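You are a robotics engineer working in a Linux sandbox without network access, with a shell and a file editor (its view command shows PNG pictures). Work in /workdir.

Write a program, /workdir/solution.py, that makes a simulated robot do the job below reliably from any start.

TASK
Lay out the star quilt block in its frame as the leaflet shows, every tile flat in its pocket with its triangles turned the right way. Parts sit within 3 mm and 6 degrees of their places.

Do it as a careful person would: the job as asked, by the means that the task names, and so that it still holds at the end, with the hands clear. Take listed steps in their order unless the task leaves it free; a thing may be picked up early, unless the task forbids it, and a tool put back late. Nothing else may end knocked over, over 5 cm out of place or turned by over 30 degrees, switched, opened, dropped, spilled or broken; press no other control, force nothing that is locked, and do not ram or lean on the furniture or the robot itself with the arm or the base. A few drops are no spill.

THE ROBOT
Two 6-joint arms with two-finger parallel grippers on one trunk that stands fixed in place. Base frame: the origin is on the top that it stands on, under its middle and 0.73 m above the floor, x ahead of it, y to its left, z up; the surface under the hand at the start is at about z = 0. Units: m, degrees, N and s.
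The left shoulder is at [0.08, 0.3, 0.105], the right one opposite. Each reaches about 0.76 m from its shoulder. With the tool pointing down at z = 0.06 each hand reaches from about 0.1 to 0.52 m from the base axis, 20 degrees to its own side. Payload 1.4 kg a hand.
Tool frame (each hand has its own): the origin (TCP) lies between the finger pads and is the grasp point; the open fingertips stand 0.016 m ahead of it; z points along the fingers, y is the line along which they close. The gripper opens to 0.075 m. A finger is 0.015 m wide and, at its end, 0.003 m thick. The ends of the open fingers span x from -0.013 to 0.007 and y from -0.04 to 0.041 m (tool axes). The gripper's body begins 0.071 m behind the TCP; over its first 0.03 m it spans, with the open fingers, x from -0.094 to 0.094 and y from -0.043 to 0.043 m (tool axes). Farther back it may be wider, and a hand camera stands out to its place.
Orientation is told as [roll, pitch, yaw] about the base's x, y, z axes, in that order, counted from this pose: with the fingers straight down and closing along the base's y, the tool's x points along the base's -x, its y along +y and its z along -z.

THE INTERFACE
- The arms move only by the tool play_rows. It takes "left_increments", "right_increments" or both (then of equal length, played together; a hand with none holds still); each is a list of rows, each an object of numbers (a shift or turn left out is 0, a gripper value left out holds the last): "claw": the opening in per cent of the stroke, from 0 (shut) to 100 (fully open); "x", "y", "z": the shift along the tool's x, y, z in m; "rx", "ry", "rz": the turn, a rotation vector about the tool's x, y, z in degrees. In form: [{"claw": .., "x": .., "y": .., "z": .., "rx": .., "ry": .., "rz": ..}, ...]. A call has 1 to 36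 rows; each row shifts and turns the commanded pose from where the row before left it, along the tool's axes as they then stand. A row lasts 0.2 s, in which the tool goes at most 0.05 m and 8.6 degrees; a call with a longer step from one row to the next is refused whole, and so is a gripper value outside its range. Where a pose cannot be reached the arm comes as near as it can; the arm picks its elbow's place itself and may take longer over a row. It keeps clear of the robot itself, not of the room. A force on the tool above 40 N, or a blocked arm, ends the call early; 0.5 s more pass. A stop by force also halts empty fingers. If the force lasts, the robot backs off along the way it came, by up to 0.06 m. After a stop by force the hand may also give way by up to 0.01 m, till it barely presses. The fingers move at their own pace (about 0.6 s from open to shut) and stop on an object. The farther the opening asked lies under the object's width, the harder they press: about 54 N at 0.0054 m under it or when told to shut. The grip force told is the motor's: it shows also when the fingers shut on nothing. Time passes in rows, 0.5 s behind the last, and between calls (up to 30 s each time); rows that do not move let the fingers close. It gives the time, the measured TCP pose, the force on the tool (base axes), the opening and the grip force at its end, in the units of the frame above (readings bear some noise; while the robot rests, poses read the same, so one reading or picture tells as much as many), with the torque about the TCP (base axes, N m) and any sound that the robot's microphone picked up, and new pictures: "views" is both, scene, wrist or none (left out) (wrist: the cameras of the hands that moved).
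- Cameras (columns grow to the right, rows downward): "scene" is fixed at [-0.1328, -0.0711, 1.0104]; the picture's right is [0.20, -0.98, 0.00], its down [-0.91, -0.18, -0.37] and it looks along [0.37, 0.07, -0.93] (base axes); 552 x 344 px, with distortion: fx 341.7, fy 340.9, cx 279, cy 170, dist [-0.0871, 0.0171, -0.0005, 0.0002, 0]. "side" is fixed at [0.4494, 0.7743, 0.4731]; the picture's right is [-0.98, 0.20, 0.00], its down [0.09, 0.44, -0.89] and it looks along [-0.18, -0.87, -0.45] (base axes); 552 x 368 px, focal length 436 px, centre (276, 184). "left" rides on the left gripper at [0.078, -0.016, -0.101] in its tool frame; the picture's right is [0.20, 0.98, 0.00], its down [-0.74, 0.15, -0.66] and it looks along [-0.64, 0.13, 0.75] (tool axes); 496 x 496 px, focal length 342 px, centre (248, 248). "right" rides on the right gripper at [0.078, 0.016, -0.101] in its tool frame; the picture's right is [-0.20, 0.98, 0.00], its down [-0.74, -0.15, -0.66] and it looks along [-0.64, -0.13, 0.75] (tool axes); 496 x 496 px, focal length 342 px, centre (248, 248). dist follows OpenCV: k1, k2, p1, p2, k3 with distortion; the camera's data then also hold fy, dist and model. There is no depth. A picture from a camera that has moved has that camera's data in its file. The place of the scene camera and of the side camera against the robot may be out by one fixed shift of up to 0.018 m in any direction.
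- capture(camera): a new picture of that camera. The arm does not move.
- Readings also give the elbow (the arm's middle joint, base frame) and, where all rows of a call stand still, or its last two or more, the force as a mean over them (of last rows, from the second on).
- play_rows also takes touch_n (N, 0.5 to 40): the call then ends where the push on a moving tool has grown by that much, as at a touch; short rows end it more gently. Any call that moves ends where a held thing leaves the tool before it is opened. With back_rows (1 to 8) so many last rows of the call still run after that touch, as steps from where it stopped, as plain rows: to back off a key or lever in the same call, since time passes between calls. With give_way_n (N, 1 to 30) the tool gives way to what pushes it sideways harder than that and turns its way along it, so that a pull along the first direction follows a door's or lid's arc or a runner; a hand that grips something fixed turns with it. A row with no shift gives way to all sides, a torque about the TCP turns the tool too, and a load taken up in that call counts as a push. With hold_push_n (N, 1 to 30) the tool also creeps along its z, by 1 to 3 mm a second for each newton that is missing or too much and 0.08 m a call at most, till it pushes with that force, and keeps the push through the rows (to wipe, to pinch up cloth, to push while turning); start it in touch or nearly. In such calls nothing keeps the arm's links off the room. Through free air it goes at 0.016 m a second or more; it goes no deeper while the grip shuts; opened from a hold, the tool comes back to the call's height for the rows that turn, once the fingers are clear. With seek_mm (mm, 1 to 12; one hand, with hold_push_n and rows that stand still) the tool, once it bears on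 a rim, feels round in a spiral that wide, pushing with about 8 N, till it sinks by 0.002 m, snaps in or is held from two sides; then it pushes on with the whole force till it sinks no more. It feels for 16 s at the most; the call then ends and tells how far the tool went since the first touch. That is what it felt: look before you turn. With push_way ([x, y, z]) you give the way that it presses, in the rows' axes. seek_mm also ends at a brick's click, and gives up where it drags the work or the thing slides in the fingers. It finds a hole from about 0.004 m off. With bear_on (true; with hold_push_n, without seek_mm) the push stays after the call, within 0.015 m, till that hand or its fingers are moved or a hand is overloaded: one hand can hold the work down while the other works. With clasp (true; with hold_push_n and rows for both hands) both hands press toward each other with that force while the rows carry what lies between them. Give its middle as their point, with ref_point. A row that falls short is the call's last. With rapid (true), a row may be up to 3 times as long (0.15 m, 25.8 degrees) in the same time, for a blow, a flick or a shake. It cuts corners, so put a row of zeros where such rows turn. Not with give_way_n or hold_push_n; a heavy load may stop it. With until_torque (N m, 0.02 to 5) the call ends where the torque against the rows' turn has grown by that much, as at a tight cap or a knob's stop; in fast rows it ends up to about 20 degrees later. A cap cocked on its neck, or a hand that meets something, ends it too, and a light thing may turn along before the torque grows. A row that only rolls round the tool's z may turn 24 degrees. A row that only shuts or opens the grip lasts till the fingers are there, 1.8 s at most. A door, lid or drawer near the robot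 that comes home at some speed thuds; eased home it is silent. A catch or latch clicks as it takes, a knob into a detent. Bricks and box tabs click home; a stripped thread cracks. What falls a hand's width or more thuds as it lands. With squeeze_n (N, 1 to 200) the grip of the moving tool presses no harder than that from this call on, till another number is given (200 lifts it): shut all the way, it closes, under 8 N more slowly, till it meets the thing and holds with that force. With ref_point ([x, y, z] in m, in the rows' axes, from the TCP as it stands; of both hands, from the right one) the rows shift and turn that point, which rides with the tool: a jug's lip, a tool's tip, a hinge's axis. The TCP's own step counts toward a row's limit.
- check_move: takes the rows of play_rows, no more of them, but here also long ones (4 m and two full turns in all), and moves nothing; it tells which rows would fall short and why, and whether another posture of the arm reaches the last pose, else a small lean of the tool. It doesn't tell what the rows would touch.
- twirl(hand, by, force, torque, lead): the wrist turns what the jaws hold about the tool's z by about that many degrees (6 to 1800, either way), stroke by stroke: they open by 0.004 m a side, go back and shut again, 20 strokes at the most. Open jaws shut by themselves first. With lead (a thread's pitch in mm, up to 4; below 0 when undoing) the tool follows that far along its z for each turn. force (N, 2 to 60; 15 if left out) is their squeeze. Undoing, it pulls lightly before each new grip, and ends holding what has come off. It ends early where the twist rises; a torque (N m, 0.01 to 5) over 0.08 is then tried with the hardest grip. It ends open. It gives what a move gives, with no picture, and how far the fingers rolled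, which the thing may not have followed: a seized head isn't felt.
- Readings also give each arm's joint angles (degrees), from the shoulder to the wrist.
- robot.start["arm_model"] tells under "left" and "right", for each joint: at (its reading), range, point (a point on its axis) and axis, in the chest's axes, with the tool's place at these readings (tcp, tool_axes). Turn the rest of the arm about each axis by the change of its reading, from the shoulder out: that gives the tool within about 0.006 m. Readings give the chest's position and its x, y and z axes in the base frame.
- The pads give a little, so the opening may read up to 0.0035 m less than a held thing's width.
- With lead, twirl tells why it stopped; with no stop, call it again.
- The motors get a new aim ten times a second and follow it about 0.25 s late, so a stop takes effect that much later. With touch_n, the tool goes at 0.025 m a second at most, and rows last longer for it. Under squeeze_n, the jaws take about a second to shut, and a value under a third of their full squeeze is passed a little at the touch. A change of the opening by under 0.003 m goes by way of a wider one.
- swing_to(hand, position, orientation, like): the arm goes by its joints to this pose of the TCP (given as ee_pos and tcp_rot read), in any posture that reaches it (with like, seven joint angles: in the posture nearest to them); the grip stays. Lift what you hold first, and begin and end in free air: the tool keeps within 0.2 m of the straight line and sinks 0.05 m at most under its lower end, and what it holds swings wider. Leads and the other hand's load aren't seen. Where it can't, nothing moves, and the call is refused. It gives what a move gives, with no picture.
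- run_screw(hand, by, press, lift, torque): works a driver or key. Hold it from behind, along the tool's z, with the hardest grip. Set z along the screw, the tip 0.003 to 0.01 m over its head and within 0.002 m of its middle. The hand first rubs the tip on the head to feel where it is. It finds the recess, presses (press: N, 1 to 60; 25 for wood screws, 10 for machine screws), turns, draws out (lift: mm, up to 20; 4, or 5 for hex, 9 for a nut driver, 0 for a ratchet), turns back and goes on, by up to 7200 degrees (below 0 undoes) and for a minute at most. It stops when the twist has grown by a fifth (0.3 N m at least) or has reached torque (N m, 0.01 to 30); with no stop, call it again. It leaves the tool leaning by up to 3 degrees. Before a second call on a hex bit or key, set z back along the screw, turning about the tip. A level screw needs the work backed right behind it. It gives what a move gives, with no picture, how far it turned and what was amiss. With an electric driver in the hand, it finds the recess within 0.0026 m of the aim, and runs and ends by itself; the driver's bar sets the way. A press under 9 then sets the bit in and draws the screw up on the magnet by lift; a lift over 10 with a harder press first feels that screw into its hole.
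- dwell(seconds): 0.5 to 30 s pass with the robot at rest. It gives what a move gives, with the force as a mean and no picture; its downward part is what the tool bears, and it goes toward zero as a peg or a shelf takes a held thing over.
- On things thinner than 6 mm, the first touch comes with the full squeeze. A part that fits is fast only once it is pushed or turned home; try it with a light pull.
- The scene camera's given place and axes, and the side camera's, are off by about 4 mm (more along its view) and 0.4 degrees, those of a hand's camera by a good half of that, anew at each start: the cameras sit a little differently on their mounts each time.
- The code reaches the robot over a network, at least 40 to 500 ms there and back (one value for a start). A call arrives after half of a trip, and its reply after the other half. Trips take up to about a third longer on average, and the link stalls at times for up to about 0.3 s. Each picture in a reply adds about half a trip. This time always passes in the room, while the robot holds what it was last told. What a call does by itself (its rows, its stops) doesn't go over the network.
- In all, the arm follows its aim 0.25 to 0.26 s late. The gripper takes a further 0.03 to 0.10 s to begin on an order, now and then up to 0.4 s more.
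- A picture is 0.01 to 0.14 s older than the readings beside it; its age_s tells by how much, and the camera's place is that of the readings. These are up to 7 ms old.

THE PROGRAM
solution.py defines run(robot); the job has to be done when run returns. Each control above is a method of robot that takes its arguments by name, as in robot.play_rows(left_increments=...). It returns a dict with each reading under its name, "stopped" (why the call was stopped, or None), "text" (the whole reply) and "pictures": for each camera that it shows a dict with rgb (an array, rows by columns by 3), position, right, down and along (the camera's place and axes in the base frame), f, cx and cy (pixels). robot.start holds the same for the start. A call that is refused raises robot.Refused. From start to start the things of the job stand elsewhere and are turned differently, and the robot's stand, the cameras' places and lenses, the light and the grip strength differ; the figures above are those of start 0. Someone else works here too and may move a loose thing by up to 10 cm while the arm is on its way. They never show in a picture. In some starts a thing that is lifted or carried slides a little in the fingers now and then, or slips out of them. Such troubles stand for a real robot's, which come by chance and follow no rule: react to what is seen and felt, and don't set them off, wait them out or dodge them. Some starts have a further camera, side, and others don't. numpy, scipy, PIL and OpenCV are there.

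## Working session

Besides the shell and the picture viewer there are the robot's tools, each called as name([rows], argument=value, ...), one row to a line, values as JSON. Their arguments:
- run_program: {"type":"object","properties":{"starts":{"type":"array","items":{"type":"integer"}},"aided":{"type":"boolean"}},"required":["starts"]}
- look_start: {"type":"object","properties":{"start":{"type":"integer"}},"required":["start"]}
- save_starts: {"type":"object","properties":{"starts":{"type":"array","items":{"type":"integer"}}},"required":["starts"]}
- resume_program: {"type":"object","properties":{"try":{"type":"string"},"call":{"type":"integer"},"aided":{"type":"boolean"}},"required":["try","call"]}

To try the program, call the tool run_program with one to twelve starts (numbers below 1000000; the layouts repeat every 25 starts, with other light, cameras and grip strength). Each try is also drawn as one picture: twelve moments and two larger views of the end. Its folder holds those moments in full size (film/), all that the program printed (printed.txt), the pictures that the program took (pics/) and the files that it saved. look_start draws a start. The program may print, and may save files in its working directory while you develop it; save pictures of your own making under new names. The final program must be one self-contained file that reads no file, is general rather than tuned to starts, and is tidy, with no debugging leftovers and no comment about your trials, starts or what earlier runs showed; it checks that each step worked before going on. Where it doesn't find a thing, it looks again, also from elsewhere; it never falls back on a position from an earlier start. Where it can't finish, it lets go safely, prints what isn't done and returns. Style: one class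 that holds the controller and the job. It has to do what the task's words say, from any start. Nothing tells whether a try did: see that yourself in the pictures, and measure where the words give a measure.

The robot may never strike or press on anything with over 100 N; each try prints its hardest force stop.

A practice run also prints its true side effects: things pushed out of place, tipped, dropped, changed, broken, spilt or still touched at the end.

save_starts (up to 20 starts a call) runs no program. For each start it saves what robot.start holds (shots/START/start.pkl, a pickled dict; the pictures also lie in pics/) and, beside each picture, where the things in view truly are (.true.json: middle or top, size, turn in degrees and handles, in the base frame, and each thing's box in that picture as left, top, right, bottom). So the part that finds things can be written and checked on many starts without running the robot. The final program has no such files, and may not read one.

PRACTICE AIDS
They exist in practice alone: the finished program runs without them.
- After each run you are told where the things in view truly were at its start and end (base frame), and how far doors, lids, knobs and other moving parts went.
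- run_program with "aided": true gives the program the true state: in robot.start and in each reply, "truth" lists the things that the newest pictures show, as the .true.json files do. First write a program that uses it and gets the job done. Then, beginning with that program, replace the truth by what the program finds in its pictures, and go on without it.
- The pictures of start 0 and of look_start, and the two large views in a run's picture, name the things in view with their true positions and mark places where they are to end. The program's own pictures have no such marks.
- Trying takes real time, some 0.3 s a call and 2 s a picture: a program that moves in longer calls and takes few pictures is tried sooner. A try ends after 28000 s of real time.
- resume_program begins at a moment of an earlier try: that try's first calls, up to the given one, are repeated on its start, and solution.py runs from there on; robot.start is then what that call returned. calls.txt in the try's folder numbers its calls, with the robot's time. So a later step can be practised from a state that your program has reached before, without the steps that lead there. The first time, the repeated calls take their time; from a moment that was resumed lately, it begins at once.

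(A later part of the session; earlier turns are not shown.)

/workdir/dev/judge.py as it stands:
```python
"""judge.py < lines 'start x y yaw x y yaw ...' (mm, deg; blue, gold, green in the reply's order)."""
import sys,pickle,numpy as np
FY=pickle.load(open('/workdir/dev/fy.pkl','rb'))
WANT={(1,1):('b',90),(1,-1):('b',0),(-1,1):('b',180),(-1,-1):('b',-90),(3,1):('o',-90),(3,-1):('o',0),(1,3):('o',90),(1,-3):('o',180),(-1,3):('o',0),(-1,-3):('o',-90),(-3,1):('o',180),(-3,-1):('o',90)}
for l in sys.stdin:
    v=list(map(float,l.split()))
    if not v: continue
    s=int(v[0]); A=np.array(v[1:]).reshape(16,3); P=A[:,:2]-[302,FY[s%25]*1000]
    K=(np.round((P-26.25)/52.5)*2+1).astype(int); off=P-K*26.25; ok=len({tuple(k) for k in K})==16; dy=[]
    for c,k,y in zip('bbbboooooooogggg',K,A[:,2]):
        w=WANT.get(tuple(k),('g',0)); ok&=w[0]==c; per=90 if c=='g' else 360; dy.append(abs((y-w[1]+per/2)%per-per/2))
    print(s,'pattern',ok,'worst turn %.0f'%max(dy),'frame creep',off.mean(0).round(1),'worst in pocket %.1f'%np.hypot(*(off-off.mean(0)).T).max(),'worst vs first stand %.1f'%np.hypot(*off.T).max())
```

run_program(starts=[121,122,123,124,125,126,127,128,129,130,131,132])

```text
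start 121: the program ran to its end; ended at 600 s after 525 calls; force stops 0; side effects: none; picture: runs/029_start121/film.png
truly, at the start (base frame, m): blue pinwheel tile middle [0.199, -0.367, 0.021], turned 120.0 degrees; blue pinwheel tile middle [0.302, -0.442, 0.021], turned -180.0 degrees; blue pinwheel tile middle [0.327, -0.523, 0.021], turned -17.0 degrees; blue pinwheel tile middle [0.382, -0.032, 0.021], turned -91.0 degrees; gold point tile middle [0.222, 0.042, 0.021], turned 0.0 degrees; gold point tile middle [0.399, -0.473, 0.021], turned -134.0 degrees; gold point tile middle [0.147, -0.009, 0.016], turned -147.0 degrees; gold point tile middle [0.302, -0.368, 0.021], turned 2.0 degrees; gold point tile middle [0.209, -0.583, 0.01], turned -57.0 degrees; gold point tile middle [0.138, -0.498, 0.01], turned 94.0 degrees; gold point tile middle [0.302, 0.116, 0.021], turned 4.0 degrees; gold point tile middle [0.302, -0.032, 0.021], turned -89.0 degrees; green square tile middle [0.399, 0.071, 0.021], turned -66.0 degrees; green square tile middle [0.382, -0.368, 0.021], turned 177.0 degrees; green square tile middle [0.311, 0.035, 0.021], turned 119.0 degrees; green square tile middle [0.147, 0.094, 0.016], turned -35.0 degrees
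truly, at the end (base frame, m): blue pinwheel tile middle [0.328, -0.173, 0.029], turned 90.0 degrees; blue pinwheel tile middle [0.329, -0.225, 0.029], turned 0.0 degrees; blue pinwheel tile middle [0.275, -0.226, 0.029], turned -90.0 degrees; blue pinwheel tile middle [0.275, -0.174, 0.029], turned -180.0 degrees; gold point tile middle [0.276, -0.279, 0.029], turned -90.0 degrees; gold point tile middle [0.381, -0.172, 0.029], turned -90.0 degrees; gold point tile middle [0.223, -0.225, 0.029], turned 90.0 degrees; gold point tile middle [0.327, -0.121, 0.029], turned 90.0 degrees; gold point tile middle [0.276, -0.12, 0.029], turned 0.0 degrees; gold point tile middle [0.327, -0.278, 0.029], turned 180.0 degrees; gold point tile middle [0.381, -0.226, 0.029], turned 0.0 degrees; gold point tile middle [0.223, -0.172, 0.029], turned 180.0 degrees; green square tile middle [0.222, -0.121, 0.029], turned 180.0 degrees; green square tile middle [0.38, -0.278, 0.029], turned 1.0 degrees; green square tile middle [0.381, -0.12, 0.029], turned 90.0 degrees; green square tile middle [0.223, -0.279, 0.029], turned 180.0 degrees
The star block is laid out.

start 122: the program ran to its end; ended at 584 s after 589 calls; force stops 0; side effects: none; picture: runs/029_start122/film.png
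truly, at the start (base frame, m): blue pinwheel tile middle [0.148, -0.243, 0.01], turned 92.0 degrees; blue pinwheel tile middle [0.302, -0.342, 0.021], turned -180.0 degrees; blue pinwheel tile middle [0.266, -0.479, 0.01], turned 87.0 degrees; blue pinwheel tile middle [0.382, 0.068, 0.021], turned -91.0 degrees; gold point tile middle [0.222, 0.142, 0.021], turned 0.0 degrees; gold point tile middle [0.41, -0.381, 0.021], turned 87.0 degrees; gold point tile middle [0.153, 0.099, 0.017], turned -149.0 degrees; gold point tile middle [0.302, -0.268, 0.021], turned 2.0 degrees; gold point tile middle [0.222, -0.416, 0.021], turned 94.0 degrees; gold point tile middle [0.222, -0.342, 0.021], turned -176.0 degrees; gold point tile middle [0.344, 0.226, 0.021], turned 130.0 degrees; gold point tile middle [0.302, 0.068, 0.021], turned -89.0 degrees; green square tile middle [0.427, 0.162, 0.021], turned -109.0 degrees; green square tile middle [0.382, -0.268, 0.021], turned 177.0 degrees; green square tile middle [0.34, 0.136, 0.021], turned 54.0 degrees; green square tile middle [0.189, 0.231, 0.021], turned -118.0 degrees
truly, at the end (base frame, m): blue pinwheel tile middle [0.329, -0.073, 0.029], turned 90.0 degrees; blue pinwheel tile middle [0.329, -0.125, 0.029], turned 0.0 degrees; blue pinwheel tile middle [0.277, -0.073, 0.029], turned -180.0 degrees; blue pinwheel tile middle [0.277, -0.127, 0.029], turned -89.0 degrees; gold point tile middle [0.275, -0.021, 0.029], turned 0.0 degrees; gold point tile middle [0.329, -0.179, 0.029], turned -180.0 degrees; gold point tile middle [0.224, -0.075, 0.029], turned -180.0 degrees; gold point tile middle [0.383, -0.125, 0.029], turned 0.0 degrees; gold point tile middle [0.224, -0.127, 0.029], turned 90.0 degrees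; gold point tile middle [0.278, -0.18, 0.029], turned -90.0 degrees; gold point tile middle [0.329, -0.021, 0.029], turned 90.0 degrees; gold point tile middle [0.382, -0.074, 0.029], turned -90.0 degrees; green square tile middle [0.224, -0.021, 0.029], turned -180.0 degrees; green square tile middle [0.224, -0.179, 0.029], turned -179.0 degrees; green square tile middle [0.382, -0.179, 0.029], turned 1.0 degrees; green square tile middle [0.382, -0.02, 0.029], turned 0.0 degrees
The star block is laid out.

start 123: the program ran to its end; ended at 612 s after 583 calls; force stops 0; side effects: none; picture: runs/029_start123/film.png
truly, at the start (base frame, m): blue pinwheel tile middle [0.205, -0.156, 0.021], turned -31.0 degrees; blue pinwheel tile middle [0.302, -0.242, 0.021], turned -180.0 degrees; blue pinwheel tile middle [0.266, -0.411, 0.01], turned 102.0 degrees; blue pinwheel tile middle [0.365, 0.178, 0.021], turned -18.0 degrees; gold point tile middle [0.189, 0.258, 0.021], turned 90.0 degrees; gold point tile middle [0.359, -0.235, 0.021], turned -91.0 degrees; gold point tile middle [0.146, 0.152, 0.01], turned -79.0 degrees; gold point tile middle [0.302, -0.168, 0.021], turned 2.0 degrees; gold point tile middle [0.181, -0.356, 0.018], turned -36.0 degrees; gold point tile middle [0.142, -0.247, 0.01], turned 88.0 degrees; gold point tile middle [0.302, 0.316, 0.021], turned 4.0 degrees; gold point tile middle [0.302, 0.168, 0.021], turned -89.0 degrees; green square tile middle [0.382, 0.242, 0.021], turned -91.0 degrees; green square tile middle [0.396, -0.173, 0.021], turned -103.0 degrees; green square tile middle [0.256, 0.241, 0.021], turned -81.0 degrees; green square tile middle [0.222, 0.316, 0.021], turned -177.0 degrees
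truly, at the end (base frame, m): blue pinwheel tile middle [0.326, -0.026, 0.029], turned 0.0 degrees; blue pinwheel tile middle [0.275, 0.027, 0.029], turned 180.0 degrees; blue pinwheel tile middle [0.275, -0.027, 0.029], turned -90.0 degrees; blue pinwheel tile middle [0.328, 0.026, 0.029], turned 89.0 degrees; gold point tile middle [0.274, 0.079, 0.029], turned 0.0 degrees; gold point tile middle [0.275, -0.08, 0.029], turned -90.0 degrees; gold point tile middle [0.221, 0.026, 0.029], turned 180.0 degrees; gold point tile middle [0.223, -0.027, 0.029], turned 90.0 degrees; gold point tile middle [0.38, -0.026, 0.029], turned 0.0 degrees; gold point tile middle [0.328, -0.08, 0.029], turned 180.0 degrees; gold point tile middle [0.38, 0.027, 0.029], turned -90.0 degrees; gold point tile middle [0.327, 0.079, 0.029], turned 90.0 degrees; green square tile middle [0.221, -0.078, 0.029], turned 180.0 degrees; green square tile middle [0.379, -0.08, 0.029], turned -90.0 degrees; green square tile middle [0.222, 0.08, 0.029], turned -90.0 degrees; green square tile middle [0.381, 0.078, 0.029], turned 0.0 degrees
The star block is laid out.

start 124: the program ran to its end; ended at 614 s after 534 calls; force stops 0; side effects: none; picture: runs/029_start124/film.png
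truly, at the start (base frame, m): blue pinwheel tile middle [0.222, -0.368, 0.021], turned -5.0 degrees; blue pinwheel tile middle [0.256, -0.439, 0.021], turned -103.0 degrees; blue pinwheel tile middle [0.271, -0.596, 0.01], turned -55.0 degrees; blue pinwheel tile middle [0.382, -0.032, 0.021], turned -91.0 degrees; gold point tile middle [0.153, 0.01, 0.016], turned 8.0 degrees; gold point tile middle [0.382, -0.467, 0.021], turned -72.0 degrees; gold point tile middle [0.222, -0.032, 0.021], turned -93.0 degrees; gold point tile middle [0.317, -0.362, 0.021], turned -86.0 degrees; gold point tile middle [0.155, -0.586, 0.01], turned -142.0 degrees; gold point tile middle [0.174, -0.438, 0.021], turned 168.0 degrees; gold point tile middle [0.256, 0.121, 0.021], turned -83.0 degrees; gold point tile middle [0.302, -0.032, 0.021], turned -89.0 degrees; green square tile middle [0.382, 0.042, 0.021], turned -91.0 degrees; green square tile middle [0.382, -0.368, 0.021], turned 177.0 degrees; green square tile middle [0.302, 0.042, 0.021], turned -178.0 degrees; green square tile middle [0.145, 0.091, 0.016], turned -132.0 degrees
truly, at the end (base frame, m): blue pinwheel tile middle [0.278, -0.227, 0.029], turned -90.0 degrees; blue pinwheel tile middle [0.277, -0.173, 0.029], turned -180.0 degrees; blue pinwheel tile middle [0.329, -0.173, 0.029], turned 90.0 degrees; blue pinwheel tile middle [0.33, -0.226, 0.029], turned 0.0 degrees; gold point tile middle [0.224, -0.227, 0.029], turned 91.0 degrees; gold point tile middle [0.33, -0.12, 0.029], turned 90.0 degrees; gold point tile middle [0.383, -0.174, 0.029], turned -90.0 degrees; gold point tile middle [0.331, -0.279, 0.029], turned -180.0 degrees; gold point tile middle [0.383, -0.225, 0.029], turned 0.0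 degrees; gold point tile middle [0.276, -0.121, 0.029], turned 0.0 degrees; gold point tile middle [0.277, -0.278, 0.029], turned -90.0 degrees; gold point tile middle [0.225, -0.175, 0.029], turned -180.0 degrees; green square tile middle [0.381, -0.12, 0.029], turned -90.0 degrees; green square tile middle [0.224, -0.121, 0.029], turned 90.0 degrees; green square tile middle [0.383, -0.279, 0.029], turned 90.0 degrees; green square tile middle [0.226, -0.28, 0.029], turned -180.0 degrees
The star block is laid out.

start 125: the program ran to its end; ended at 635 s after 659 calls; force stops 0; side effects: none; picture: runs/029_start125/film.png
truly, at the start (base frame, m): blue pinwheel tile middle [0.146, -0.163, 0.016], turned -140.0 degrees; blue pinwheel tile middle [0.302, -0.242, 0.021], turned -180.0 degrees; blue pinwheel tile middle [0.291, -0.377, 0.01], turned -32.0 degrees; blue pinwheel tile middle [0.364, 0.166, 0.021], turned 164.0 degrees; gold point tile middle [0.222, 0.242, 0.021], turned 0.0 degrees; gold point tile middle [0.382, -0.242, 0.021], turned 4.0 degrees; gold point tile middle [0.234, 0.152, 0.021], turned -99.0 degrees; gold point tile middle [0.302, -0.168, 0.021], turned 2.0 degrees; gold point tile middle [0.148, -0.294, 0.016], turned 125.0 degrees; gold point tile middle [0.222, -0.242, 0.021], turned -176.0 degrees; gold point tile middle [0.346, 0.326, 0.021], turned -77.0 degrees; gold point tile middle [0.297, 0.15, 0.021], turned -90.0 degrees; green square tile middle [0.477, 0.246, 0.01], turned 3.0 degrees; green square tile middle [0.382, -0.168, 0.021], turned 177.0 degrees; green square tile middle [0.302, 0.242, 0.021], turned -178.0 degrees; green square tile middle [0.222, 0.316, 0.021], turned -177.0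 degrees
truly, at the end (base frame, m): blue pinwheel tile middle [0.276, 0.025, 0.029], turned 180.0 degrees; blue pinwheel tile middle [0.275, -0.026, 0.029], turned -90.0 degrees; blue pinwheel tile middle [0.328, -0.028, 0.029], turned 0.0 degrees; blue pinwheel tile middle [0.329, 0.026, 0.029], turned 90.0 degrees; gold point tile middle [0.224, -0.026, 0.029], turned 90.0 degrees; gold point tile middle [0.381, -0.027, 0.029], turned 0.0 degrees; gold point tile middle [0.381, 0.026, 0.029], turned -90.0 degrees; gold point tile middle [0.328, -0.08, 0.029], turned 180.0 degrees; gold point tile middle [0.275, -0.08, 0.029], turned -90.0 degrees; gold point tile middle [0.223, 0.026, 0.029], turned 180.0 degrees; gold point tile middle [0.328, 0.077, 0.029], turned 90.0 degrees; gold point tile middle [0.277, 0.079, 0.029], turned 0.0 degrees; green square tile middle [0.222, -0.08, 0.029], turned 90.0 degrees; green square tile middle [0.381, -0.081, 0.029], turned 180.0 degrees; green square tile middle [0.222, 0.077, 0.029], turned 0.0 degrees; green square tile middle [0.382, 0.078, 0.029], turned 0.0 degrees
The star block is laid out.

start 126: the program ran to its end; ended at 575 s after 525 calls; force stops 0; side effects: none; picture: runs/029_start126/film.png
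truly, at the start (base frame, m): blue pinwheel tile middle [0.179, -0.36, 0.021], turned -175.0 degrees; blue pinwheel tile middle [0.259, -0.449, 0.021], turned -112.0 degrees; blue pinwheel tile middle [0.354, -0.534, 0.021], turned -146.0 degrees; blue pinwheel tile middle [0.381, 0.012, 0.021], turned -66.0 degrees; gold point tile middle [0.126, 0.048, 0.01], turned 132.0 degrees; gold point tile middle [0.382, -0.442, 0.021], turned 4.0 degrees; gold point tile middle [0.222, -0.032, 0.021], turned -93.0 degrees; gold point tile middle [0.302, -0.368, 0.021], turned 2.0 degrees; gold point tile middle [0.159, -0.566, 0.016], turned 93.0 degrees; gold point tile middle [0.16, -0.441, 0.018], turned -18.0 degrees; gold point tile middle [0.255, 0.139, 0.021], turned -41.0 degrees; gold point tile middle [0.302, -0.032, 0.021], turned -89.0 degrees; green square tile middle [0.392, 0.089, 0.021], turned -24.0 degrees; green square tile middle [0.382, -0.368, 0.021], turned 177.0 degrees; green square tile middle [0.302, 0.042, 0.021], turned -178.0 degrees; green square tile middle [0.163, 0.126, 0.019], turned 63.0 degrees
truly, at the end (base frame, m): blue pinwheel tile middle [0.276, -0.174, 0.029], turned 180.0 degrees; blue pinwheel tile middle [0.329, -0.226, 0.029], turned 0.0 degrees; blue pinwheel tile middle [0.328, -0.174, 0.029], turned 90.0 degrees; blue pinwheel tile middle [0.276, -0.225, 0.029], turned -90.0 degrees; gold point tile middle [0.329, -0.122, 0.029], turned 90.0 degrees; gold point tile middle [0.381, -0.226, 0.029], turned 0.0 degrees; gold point tile middle [0.277, -0.279, 0.029], turned -90.0 degrees; gold point tile middle [0.277, -0.12, 0.029], turned 0.0 degrees; gold point tile middle [0.224, -0.173, 0.029], turned 180.0 degrees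; gold point tile middle [0.224, -0.225, 0.029], turned 90.0 degrees; gold point tile middle [0.381, -0.174, 0.029], turned -90.0 degrees; gold point tile middle [0.328, -0.279, 0.029], turned 180.0 degrees; green square tile middle [0.223, -0.121, 0.029], turned 180.0 degrees; green square tile middle [0.381, -0.12, 0.029], turned 180.0 degrees; green square tile middle [0.382, -0.28, 0.029], turned 90.0 degrees; green square tile middle [0.223, -0.279, 0.029], turned 90.0 degrees
The star block is laid out.

start 127: the program ran to its end; ended at 700 s after 562 calls; force stops 0; side effects: none; picture: runs/029_start127/film.png
truly, at the start (base frame, m): blue pinwheel tile middle [0.222, -0.268, 0.021], turned -5.0 degrees; blue pinwheel tile middle [0.301, -0.365, 0.021], turned 4.0 degrees; blue pinwheel tile middle [0.246, -0.514, 0.01], turned 168.0 degrees; blue pinwheel tile middle [0.382, 0.068, 0.021], turned -91.0 degrees; gold point tile middle [0.222, 0.142, 0.021], turned 0.0 degrees; gold point tile middle [0.39, -0.416, 0.021], turned -98.0 degrees; gold point tile middle [0.141, 0.051, 0.01], turned 3.0 degrees; gold point tile middle [0.302, -0.268, 0.021], turned 2.0 degrees; gold point tile middle [0.181, -0.506, 0.01], turned -173.0 degrees; gold point tile middle [0.184, -0.413, 0.021], turned -155.0 degrees; gold point tile middle [0.316, 0.207, 0.021], turned -27.0 degrees; gold point tile middle [0.302, 0.068, 0.021], turned -89.0 degrees; green square tile middle [0.382, 0.142, 0.021], turned -91.0 degrees; green square tile middle [0.382, -0.268, 0.021], turned 177.0 degrees; green square tile middle [0.302, 0.142, 0.021], turned -178.0 degrees; green square tile middle [0.222, 0.216, 0.021], turned -177.0 degrees
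truly, at the end (base frame, m): blue pinwheel tile middle [0.33, -0.126, 0.029], turned 0.0 degrees; blue pinwheel tile middle [0.331, -0.072, 0.029], turned 90.0 degrees; blue pinwheel tile middle [0.278, -0.127, 0.029], turned -90.0 degrees; blue pinwheel tile middle [0.277, -0.074, 0.029], turned -180.0 degrees; gold point tile middle [0.383, -0.072, 0.029], turned -90.0 degrees; gold point tile middle [0.384, -0.125, 0.029], turned 0.0 degrees; gold point tile middle [0.329, -0.02, 0.029], turned 90.0 degrees; gold point tile middle [0.225, -0.126, 0.029], turned 90.0 degrees; gold point tile middle [0.277, -0.179, 0.029], turned -90.0 degrees; gold point tile middle [0.331, -0.179, 0.029], turned -180.0 degrees; gold point tile middle [0.278, -0.02, 0.029], turned 0.0 degrees; gold point tile middle [0.225, -0.073, 0.029], turned -180.0 degrees; green square tile middle [0.383, -0.02, 0.029], turned 180.0 degrees; green square tile middle [0.226, -0.18, 0.029], turned 90.0 degrees; green square tile middle [0.384, -0.179, 0.029], turned 90.0 degrees; green square tile middle [0.224, -0.021, 0.029], turned 90.0 degrees
The star block is laid out.

start 128: the program ran to its end; ended at 809 s after 559 calls; force stops 0; side effects: none; picture: runs/029_start128/film.png
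truly, at the start (base frame, m): blue pinwheel tile middle [0.144, -0.09, 0.016], turned 127.0 degrees; blue pinwheel tile middle [0.288, -0.131, 0.021], turned -85.0 degrees; blue pinwheel tile middle [0.302, -0.216, 0.021], turned -2.0 degrees; blue pinwheel tile middle [0.39, 0.278, 0.021], turned 54.0 degrees; gold point tile middle [0.195, 0.337, 0.021], turned -144.0 degrees; gold point tile middle [0.372, -0.181, 0.021], turned 86.0 degrees; gold point tile middle [0.222, 0.268, 0.021], turned -93.0 degrees; gold point tile middle [0.302, -0.068, 0.021], turned 2.0 degrees; gold point tile middle [0.26, -0.308, 0.01], turned 55.0 degrees; gold point tile middle [0.149, -0.181, 0.016], turned 123.0 degrees; gold point tile middle [0.335, 0.422, 0.021], turned 101.0 degrees; gold point tile middle [0.302, 0.268, 0.021], turned -89.0 degrees; green square tile middle [0.458, 0.36, 0.01], turned -175.0 degrees; green square tile middle [0.382, -0.068, 0.021], turned 177.0 degrees; green square tile middle [0.302, 0.342, 0.021], turned -178.0 degrees; green square tile middle [0.234, 0.431, 0.021], turned 120.0 degrees
truly, at the end (base frame, m): blue pinwheel tile middle [0.277, 0.126, 0.029], turned -180.0 degrees; blue pinwheel tile middle [0.276, 0.073, 0.029], turned -89.0 degrees; blue pinwheel tile middle [0.328, 0.075, 0.029], turned 0.0 degrees; blue pinwheel tile middle [0.329, 0.127, 0.029], turned 90.0 degrees; gold point tile middle [0.329, 0.021, 0.029], turned -180.0 degrees; gold point tile middle [0.276, 0.021, 0.029], turned -90.0 degrees; gold point tile middle [0.223, 0.127, 0.029], turned 180.0 degrees; gold point tile middle [0.382, 0.075, 0.029], turned 0.0 degrees; gold point tile middle [0.223, 0.075, 0.029], turned 90.0 degrees; gold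 point tile middle [0.381, 0.127, 0.029], turned -90.0 degrees; gold point tile middle [0.277, 0.18, 0.029], turned 0.0 degrees; gold point tile middle [0.328, 0.179, 0.029], turned 90.0 degrees; green square tile middle [0.382, 0.179, 0.029], turned -180.0 degrees; green square tile middle [0.381, 0.021, 0.029], turned -179.0 degrees; green square tile middle [0.223, 0.18, 0.029], turned -180.0 degrees; green square tile middle [0.223, 0.021, 0.029], turned 90.0 degrees
The star block is laid out.

start 129: the program ran to its end; ended at 686 s after 549 calls; force stops 0; side effects: none; picture: runs/029_start129/film.png
truly, at the start (base frame, m): blue pinwheel tile middle [0.222, -0.368, 0.021], turned -5.0 degrees; blue pinwheel tile middle [0.302, -0.442, 0.021], turned -180.0 degrees; blue pinwheel tile middle [0.363, -0.518, 0.021], turned -7.0 degrees; blue pinwheel tile middle [0.382, -0.032, 0.021], turned -91.0 degrees; gold point tile middle [0.222, 0.042, 0.021], turned 0.0 degrees; gold point tile middle [0.382, -0.442, 0.021], turned 4.0 degrees; gold point tile middle [0.132, 0.005, 0.01], turned -130.0 degrees; gold point tile middle [0.302, -0.368, 0.021], turned 2.0 degrees; gold point tile middle [0.199, -0.53, 0.021], turned -131.0 degrees; gold point tile middle [0.174, -0.437, 0.021], turned -93.0 degrees; gold point tile middle [0.302, 0.116, 0.021], turned 4.0 degrees; gold point tile middle [0.302, -0.032, 0.021], turned -89.0 degrees; green square tile middle [0.407, 0.087, 0.021], turned -137.0 degrees; green square tile middle [0.386, -0.356, 0.021], turned 24.0 degrees; green square tile middle [0.302, 0.042, 0.021], turned -178.0 degrees; green square tile middle [0.217, 0.131, 0.021], turned -53.0 degrees
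truly, at the end (base frame, m): blue pinwheel tile middle [0.33, -0.175, 0.029], turned 90.0 degrees; blue pinwheel tile middle [0.329, -0.227, 0.029], turned 0.0 degrees; blue pinwheel tile middle [0.276, -0.175, 0.029], turned -180.0 degrees; blue pinwheel tile middle [0.277, -0.227, 0.029], turned -90.0 degrees; gold point tile middle [0.223, -0.226, 0.029], turned 90.0 degrees; gold point tile middle [0.382, -0.226, 0.029], turned 0.0 degrees; gold point tile middle [0.276, -0.279, 0.029], turned -90.0 degrees; gold point tile middle [0.33, -0.28, 0.029], turned -180.0 degrees; gold point tile middle [0.277, -0.121, 0.029], turned 0.0 degrees; gold point tile middle [0.328, -0.121, 0.029], turned 90.0 degrees; gold point tile middle [0.381, -0.173, 0.029], turned -90.0 degrees; gold point tile middle [0.224, -0.175, 0.029], turned -180.0 degrees; green square tile middle [0.224, -0.121, 0.029], turned -180.0 degrees; green square tile middle [0.382, -0.122, 0.029], turned -180.0 degrees; green square tile middle [0.225, -0.28, 0.029], turned 90.0 degrees; green square tile middle [0.382, -0.28, 0.029], turned -89.0 degrees
The star block is laid out.

start 130: the program ran to its end; ended at 579 s after 549 calls; force stops 0; side effects: none; picture: runs/029_start130/film.png
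truly, at the start (base frame, m): blue pinwheel tile middle [0.195, -0.36, 0.021], turned -115.0 degrees; blue pinwheel tile middle [0.302, -0.442, 0.021], turned -180.0 degrees; blue pinwheel tile middle [0.271, -0.531, 0.021], turned -168.0 degrees; blue pinwheel tile middle [0.382, -0.032, 0.021], turned -91.0 degrees; gold point tile middle [0.135, -0.007, 0.01], turned 59.0 degrees; gold point tile middle [0.369, -0.508, 0.021], turned -138.0 degrees; gold point tile middle [0.137, -0.098, 0.01], turned 111.0 degrees; gold point tile middle [0.302, -0.368, 0.021], turned 2.0 degrees; gold point tile middle [0.131, -0.54, 0.01], turned -116.0 degrees; gold point tile middle [0.2, -0.475, 0.021], turned 101.0 degrees; gold point tile middle [0.306, 0.128, 0.021], turned -162.0 degrees; gold point tile middle [0.302, -0.032, 0.021], turned -89.0 degrees; green square tile middle [0.394, 0.033, 0.021], turned 174.0 degrees; green square tile middle [0.382, -0.368, 0.021], turned 177.0 degrees; green square tile middle [0.302, 0.042, 0.021], turned -178.0 degrees; green square tile middle [0.133, 0.069, 0.01], turned 35.0 degrees
truly, at the end (base frame, m): blue pinwheel tile middle [0.328, -0.224, 0.029], turned 0.0 degrees; blue pinwheel tile middle [0.277, -0.172, 0.029], turned 180.0 degrees; blue pinwheel tile middle [0.328, -0.172, 0.029], turned 90.0 degrees; blue pinwheel tile middle [0.276, -0.225, 0.029], turned -90.0 degrees; gold point tile middle [0.329, -0.12, 0.029], turned 89.0 degrees; gold point tile middle [0.223, -0.172, 0.029], turned 180.0 degrees; gold point tile middle [0.223, -0.223, 0.029], turned 90.0 degrees; gold point tile middle [0.329, -0.276, 0.029], turned 180.0 degrees; gold point tile middle [0.275, -0.277, 0.029], turned -90.0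 degrees; gold point tile middle [0.382, -0.224, 0.029], turned 0.0 degrees; gold point tile middle [0.276, -0.118, 0.029], turned 0.0 degrees; gold point tile middle [0.382, -0.173, 0.029], turned -90.0 degrees; green square tile middle [0.382, -0.119, 0.029], turned 180.0 degrees; green square tile middle [0.381, -0.278, 0.029], turned 180.0 degrees; green square tile middle [0.223, -0.277, 0.029], turned 180.0 degrees; green square tile middle [0.223, -0.118, 0.029], turned 0.0 degrees
The star block is laid out.

start 131: the program ran to its end; ended at 826 s after 614 calls; force stops 0; side effects: none; picture: runs/029_start131/film.png
truly, at the start (base frame, m): blue pinwheel tile middle [0.234, -0.311, 0.021], turned 36.0 degrees; blue pinwheel tile middle [0.302, -0.392, 0.021], turned -180.0 degrees; blue pinwheel tile middle [0.318, -0.565, 0.01], turned -11.0 degrees; blue pinwheel tile middle [0.382, 0.018, 0.021], turned -91.0 degrees; gold point tile middle [0.222, 0.092, 0.021], turned 0.0 degrees; gold point tile middle [0.469, -0.437, 0.01], turned -122.0 degrees; gold point tile middle [0.182, 0.014, 0.021], turned -118.0 degrees; gold point tile middle [0.302, -0.318, 0.021], turned 2.0 degrees; gold point tile middle [0.208, -0.51, 0.017], turned -168.0 degrees; gold point tile middle [0.222, -0.392, 0.021], turned -176.0 degrees; gold point tile middle [0.302, 0.166, 0.021], turned 4.0 degrees; gold point tile middle [0.291, 0.013, 0.021], turned 159.0 degrees; green square tile middle [0.446, 0.096, 0.017], turned 0.0 degrees; green square tile middle [0.382, -0.318, 0.021], turned 177.0 degrees; green square tile middle [0.352, 0.102, 0.021], turned -164.0 degrees; green square tile middle [0.189, 0.166, 0.021], turned -67.0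 degrees
truly, at the end (base frame, m): blue pinwheel tile middle [0.275, -0.176, 0.029], turned -90.0 degrees; blue pinwheel tile middle [0.276, -0.124, 0.029], turned 180.0 degrees; blue pinwheel tile middle [0.328, -0.123, 0.029], turned 90.0 degrees; blue pinwheel tile middle [0.329, -0.176, 0.029], turned 0.0 degrees; gold point tile middle [0.382, -0.176, 0.029], turned 0.0 degrees; gold point tile middle [0.381, -0.125, 0.029], turned -90.0 degrees; gold point tile middle [0.224, -0.177, 0.029], turned 90.0 degrees; gold point tile middle [0.33, -0.071, 0.029], turned 90.0 degrees; gold point tile middle [0.328, -0.23, 0.029], turned 180.0 degrees; gold point tile middle [0.276, -0.072, 0.029], turned 0.0 degrees; gold point tile middle [0.223, -0.124, 0.029], turned 180.0 degrees; gold point tile middle [0.276, -0.229, 0.029], turned -90.0 degrees; green square tile middle [0.382, -0.071, 0.029], turned 0.0 degrees; green square tile middle [0.222, -0.229, 0.029], turned 180.0 degrees; green square tile middle [0.38, -0.23, 0.029], turned 180.0 degrees; green square tile middle [0.224, -0.07, 0.029], turned -90.0 degrees
The star block is laid out.

start 132: the program ran to its end; ended at 543 s after 534 calls; force stops 0; side effects: none; picture: runs/029_start132/film.png
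truly, at the start (base frame, m): blue pinwheel tile middle [0.226, -0.381, 0.021], turned -32.0 degrees; blue pinwheel tile middle [0.302, -0.442, 0.021], turned -180.0 degrees; blue pinwheel tile middle [0.329, -0.558, 0.017], turned -10.0 degrees; blue pinwheel tile middle [0.373, -0.037, 0.021], turned 131.0 degrees; gold point tile middle [0.134, 0.01, 0.01], turned -39.0 degrees; gold point tile middle [0.403, -0.459, 0.021], turned 39.0 degrees; gold point tile middle [0.222, -0.032, 0.021], turned -93.0 degrees; gold point tile middle [0.302, -0.368, 0.021], turned 2.0 degrees; gold point tile middle [0.177, -0.588, 0.01], turned 42.0 degrees; gold point tile middle [0.143, -0.443, 0.016], turned -53.0 degrees; gold point tile middle [0.302, 0.116, 0.021], turned 4.0 degrees; gold point tile middle [0.302, -0.032, 0.021], turned -89.0 degrees; green square tile middle [0.391, 0.056, 0.021], turned -154.0 degrees; green square tile middle [0.372, -0.356, 0.021], turned 53.0 degrees; green square tile middle [0.292, 0.028, 0.021], turned 177.0 degrees; green square tile middle [0.191, 0.085, 0.021], turned -45.0 degrees
truly, at the end (base frame, m): blue pinwheel tile middle [0.329, -0.226, 0.029], turned 1.0 degrees; blue pinwheel tile middle [0.276, -0.227, 0.029], turned -90.0 degrees; blue pinwheel tile middle [0.276, -0.174, 0.029], turned -180.0 degrees; blue pinwheel tile middle [0.33, -0.174, 0.029], turned 90.0 degrees; gold point tile middle [0.276, -0.122, 0.029], turned 0.0 degrees; gold point tile middle [0.224, -0.226, 0.029], turned 90.0 degrees; gold point tile middle [0.381, -0.174, 0.029], turned -90.0 degrees; gold point tile middle [0.33, -0.121, 0.029], turned 90.0 degrees; gold point tile middle [0.223, -0.175, 0.029], turned 180.0 degrees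; gold point tile middle [0.276, -0.279, 0.029], turned -90.0 degrees; gold point tile middle [0.382, -0.225, 0.029], turned 0.0 degrees; gold point tile middle [0.33, -0.279, 0.029], turned -180.0 degrees; green square tile middle [0.383, -0.28, 0.029], turned -180.0 degrees; green square tile middle [0.382, -0.12, 0.029], turned 0.0 degrees; green square tile middle [0.223, -0.28, 0.029], turned 90.0 degrees; green square tile middle [0.223, -0.121, 0.029], turned -180.0 degrees
The star block is laid out.
```

```bash
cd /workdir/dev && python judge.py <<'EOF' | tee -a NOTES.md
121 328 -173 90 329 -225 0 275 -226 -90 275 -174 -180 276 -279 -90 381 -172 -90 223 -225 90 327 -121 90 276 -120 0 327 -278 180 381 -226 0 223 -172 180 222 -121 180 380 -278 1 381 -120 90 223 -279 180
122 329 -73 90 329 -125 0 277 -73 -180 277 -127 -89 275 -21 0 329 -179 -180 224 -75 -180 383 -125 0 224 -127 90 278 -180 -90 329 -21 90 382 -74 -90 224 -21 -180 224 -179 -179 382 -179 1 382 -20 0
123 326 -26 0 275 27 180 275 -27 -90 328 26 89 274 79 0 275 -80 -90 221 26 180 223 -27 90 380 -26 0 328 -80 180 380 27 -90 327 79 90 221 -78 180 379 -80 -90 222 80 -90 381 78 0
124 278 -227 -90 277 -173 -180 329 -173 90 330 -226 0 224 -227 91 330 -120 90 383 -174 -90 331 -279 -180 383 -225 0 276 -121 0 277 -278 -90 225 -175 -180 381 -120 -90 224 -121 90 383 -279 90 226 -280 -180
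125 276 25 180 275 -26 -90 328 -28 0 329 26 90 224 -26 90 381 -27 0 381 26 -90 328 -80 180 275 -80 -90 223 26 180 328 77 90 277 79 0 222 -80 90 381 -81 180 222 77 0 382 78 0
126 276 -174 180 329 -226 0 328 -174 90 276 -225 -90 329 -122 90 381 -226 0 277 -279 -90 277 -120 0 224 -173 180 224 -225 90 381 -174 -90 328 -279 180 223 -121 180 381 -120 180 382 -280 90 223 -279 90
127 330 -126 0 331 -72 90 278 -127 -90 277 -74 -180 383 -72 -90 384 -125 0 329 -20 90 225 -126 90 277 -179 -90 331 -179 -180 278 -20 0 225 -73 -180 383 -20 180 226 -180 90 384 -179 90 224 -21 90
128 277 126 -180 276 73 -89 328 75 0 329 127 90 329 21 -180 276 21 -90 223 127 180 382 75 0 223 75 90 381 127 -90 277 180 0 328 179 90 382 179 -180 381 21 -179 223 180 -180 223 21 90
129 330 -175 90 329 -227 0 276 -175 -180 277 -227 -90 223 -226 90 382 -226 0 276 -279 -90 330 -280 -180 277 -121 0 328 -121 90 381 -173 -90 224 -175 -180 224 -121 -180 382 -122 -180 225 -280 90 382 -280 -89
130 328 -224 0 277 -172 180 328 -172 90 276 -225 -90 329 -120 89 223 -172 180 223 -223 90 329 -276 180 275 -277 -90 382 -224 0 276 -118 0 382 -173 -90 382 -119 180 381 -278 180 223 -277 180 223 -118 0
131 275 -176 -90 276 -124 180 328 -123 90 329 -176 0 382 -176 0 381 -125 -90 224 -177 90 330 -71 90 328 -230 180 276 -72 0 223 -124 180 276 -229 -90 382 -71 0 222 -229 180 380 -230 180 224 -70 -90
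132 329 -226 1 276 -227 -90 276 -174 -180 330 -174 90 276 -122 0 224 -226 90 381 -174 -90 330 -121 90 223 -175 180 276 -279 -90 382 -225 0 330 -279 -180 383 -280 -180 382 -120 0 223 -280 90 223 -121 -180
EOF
export OMP_NUM_THREADS=1 OPENBLAS_NUM_THREADS=1; python story.py 029_; cmp ../solution.py good_v5.py && echo "solution.py = good_v5"
```

```text
121 pattern True worst turn 1 frame creep [-0.3  0.7] worst in pocket 1.2 worst vs first stand 1.8
122 pattern True worst turn 1 frame creep [1.  0.1] worst in pocket 1.8 worst vs first stand 2.6
123 pattern True worst turn 1 frame creep [-1.1 -0.1] worst in pocket 1.5 worst vs first stand 2.4
124 pattern True worst turn 1 frame creep [1.6 0.1] worst in pocket 1.8 worst vs first stand 3.0
125 pattern True worst turn 0 frame creep [ 0.  -0.9] worst in pocket 1.7 worst vs first stand 2.3
126 pattern True worst turn 0 frame creep [0.4 0.2] worst in pocket 1.7 worst vs first stand 1.8
127 pattern True worst turn 0 frame creep [2.1 0.4] worst in pocket 1.8 worst vs first stand 3.5
128 pattern True worst turn 1 frame creep [0.4 0.4] worst in pocket 1.2 worst vs first stand 1.8
129 pattern True worst turn 1 frame creep [ 0.9 -0.5] worst in pocket 1.4 worst vs first stand 2.2
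130 pattern True worst turn 1 frame creep [0.3 2. ] worst in pocket 1.6 worst vs first stand 3.3
131 pattern True worst turn 0 frame creep [ 0.2 -0.2] worst in pocket 1.6 worst vs first stand 1.8
132 pattern True worst turn 1 frame creep [ 0.8 -0.2] worst in pocket 1.8 worst vs first stand 2.6
029_start121 18 [] 
029_start122 16 [] 
029_start123 16 [] 
029_start124 16 [] 
029_start125 18 [] 
029_start126 16 [] 
029_start127 16 [] 
029_start128 16 [] 
029_start129 16 [] 
029_start130 16 [] 
029_start131 17 [] 
029_start132 16 [] 
solution.py = good_v5
```

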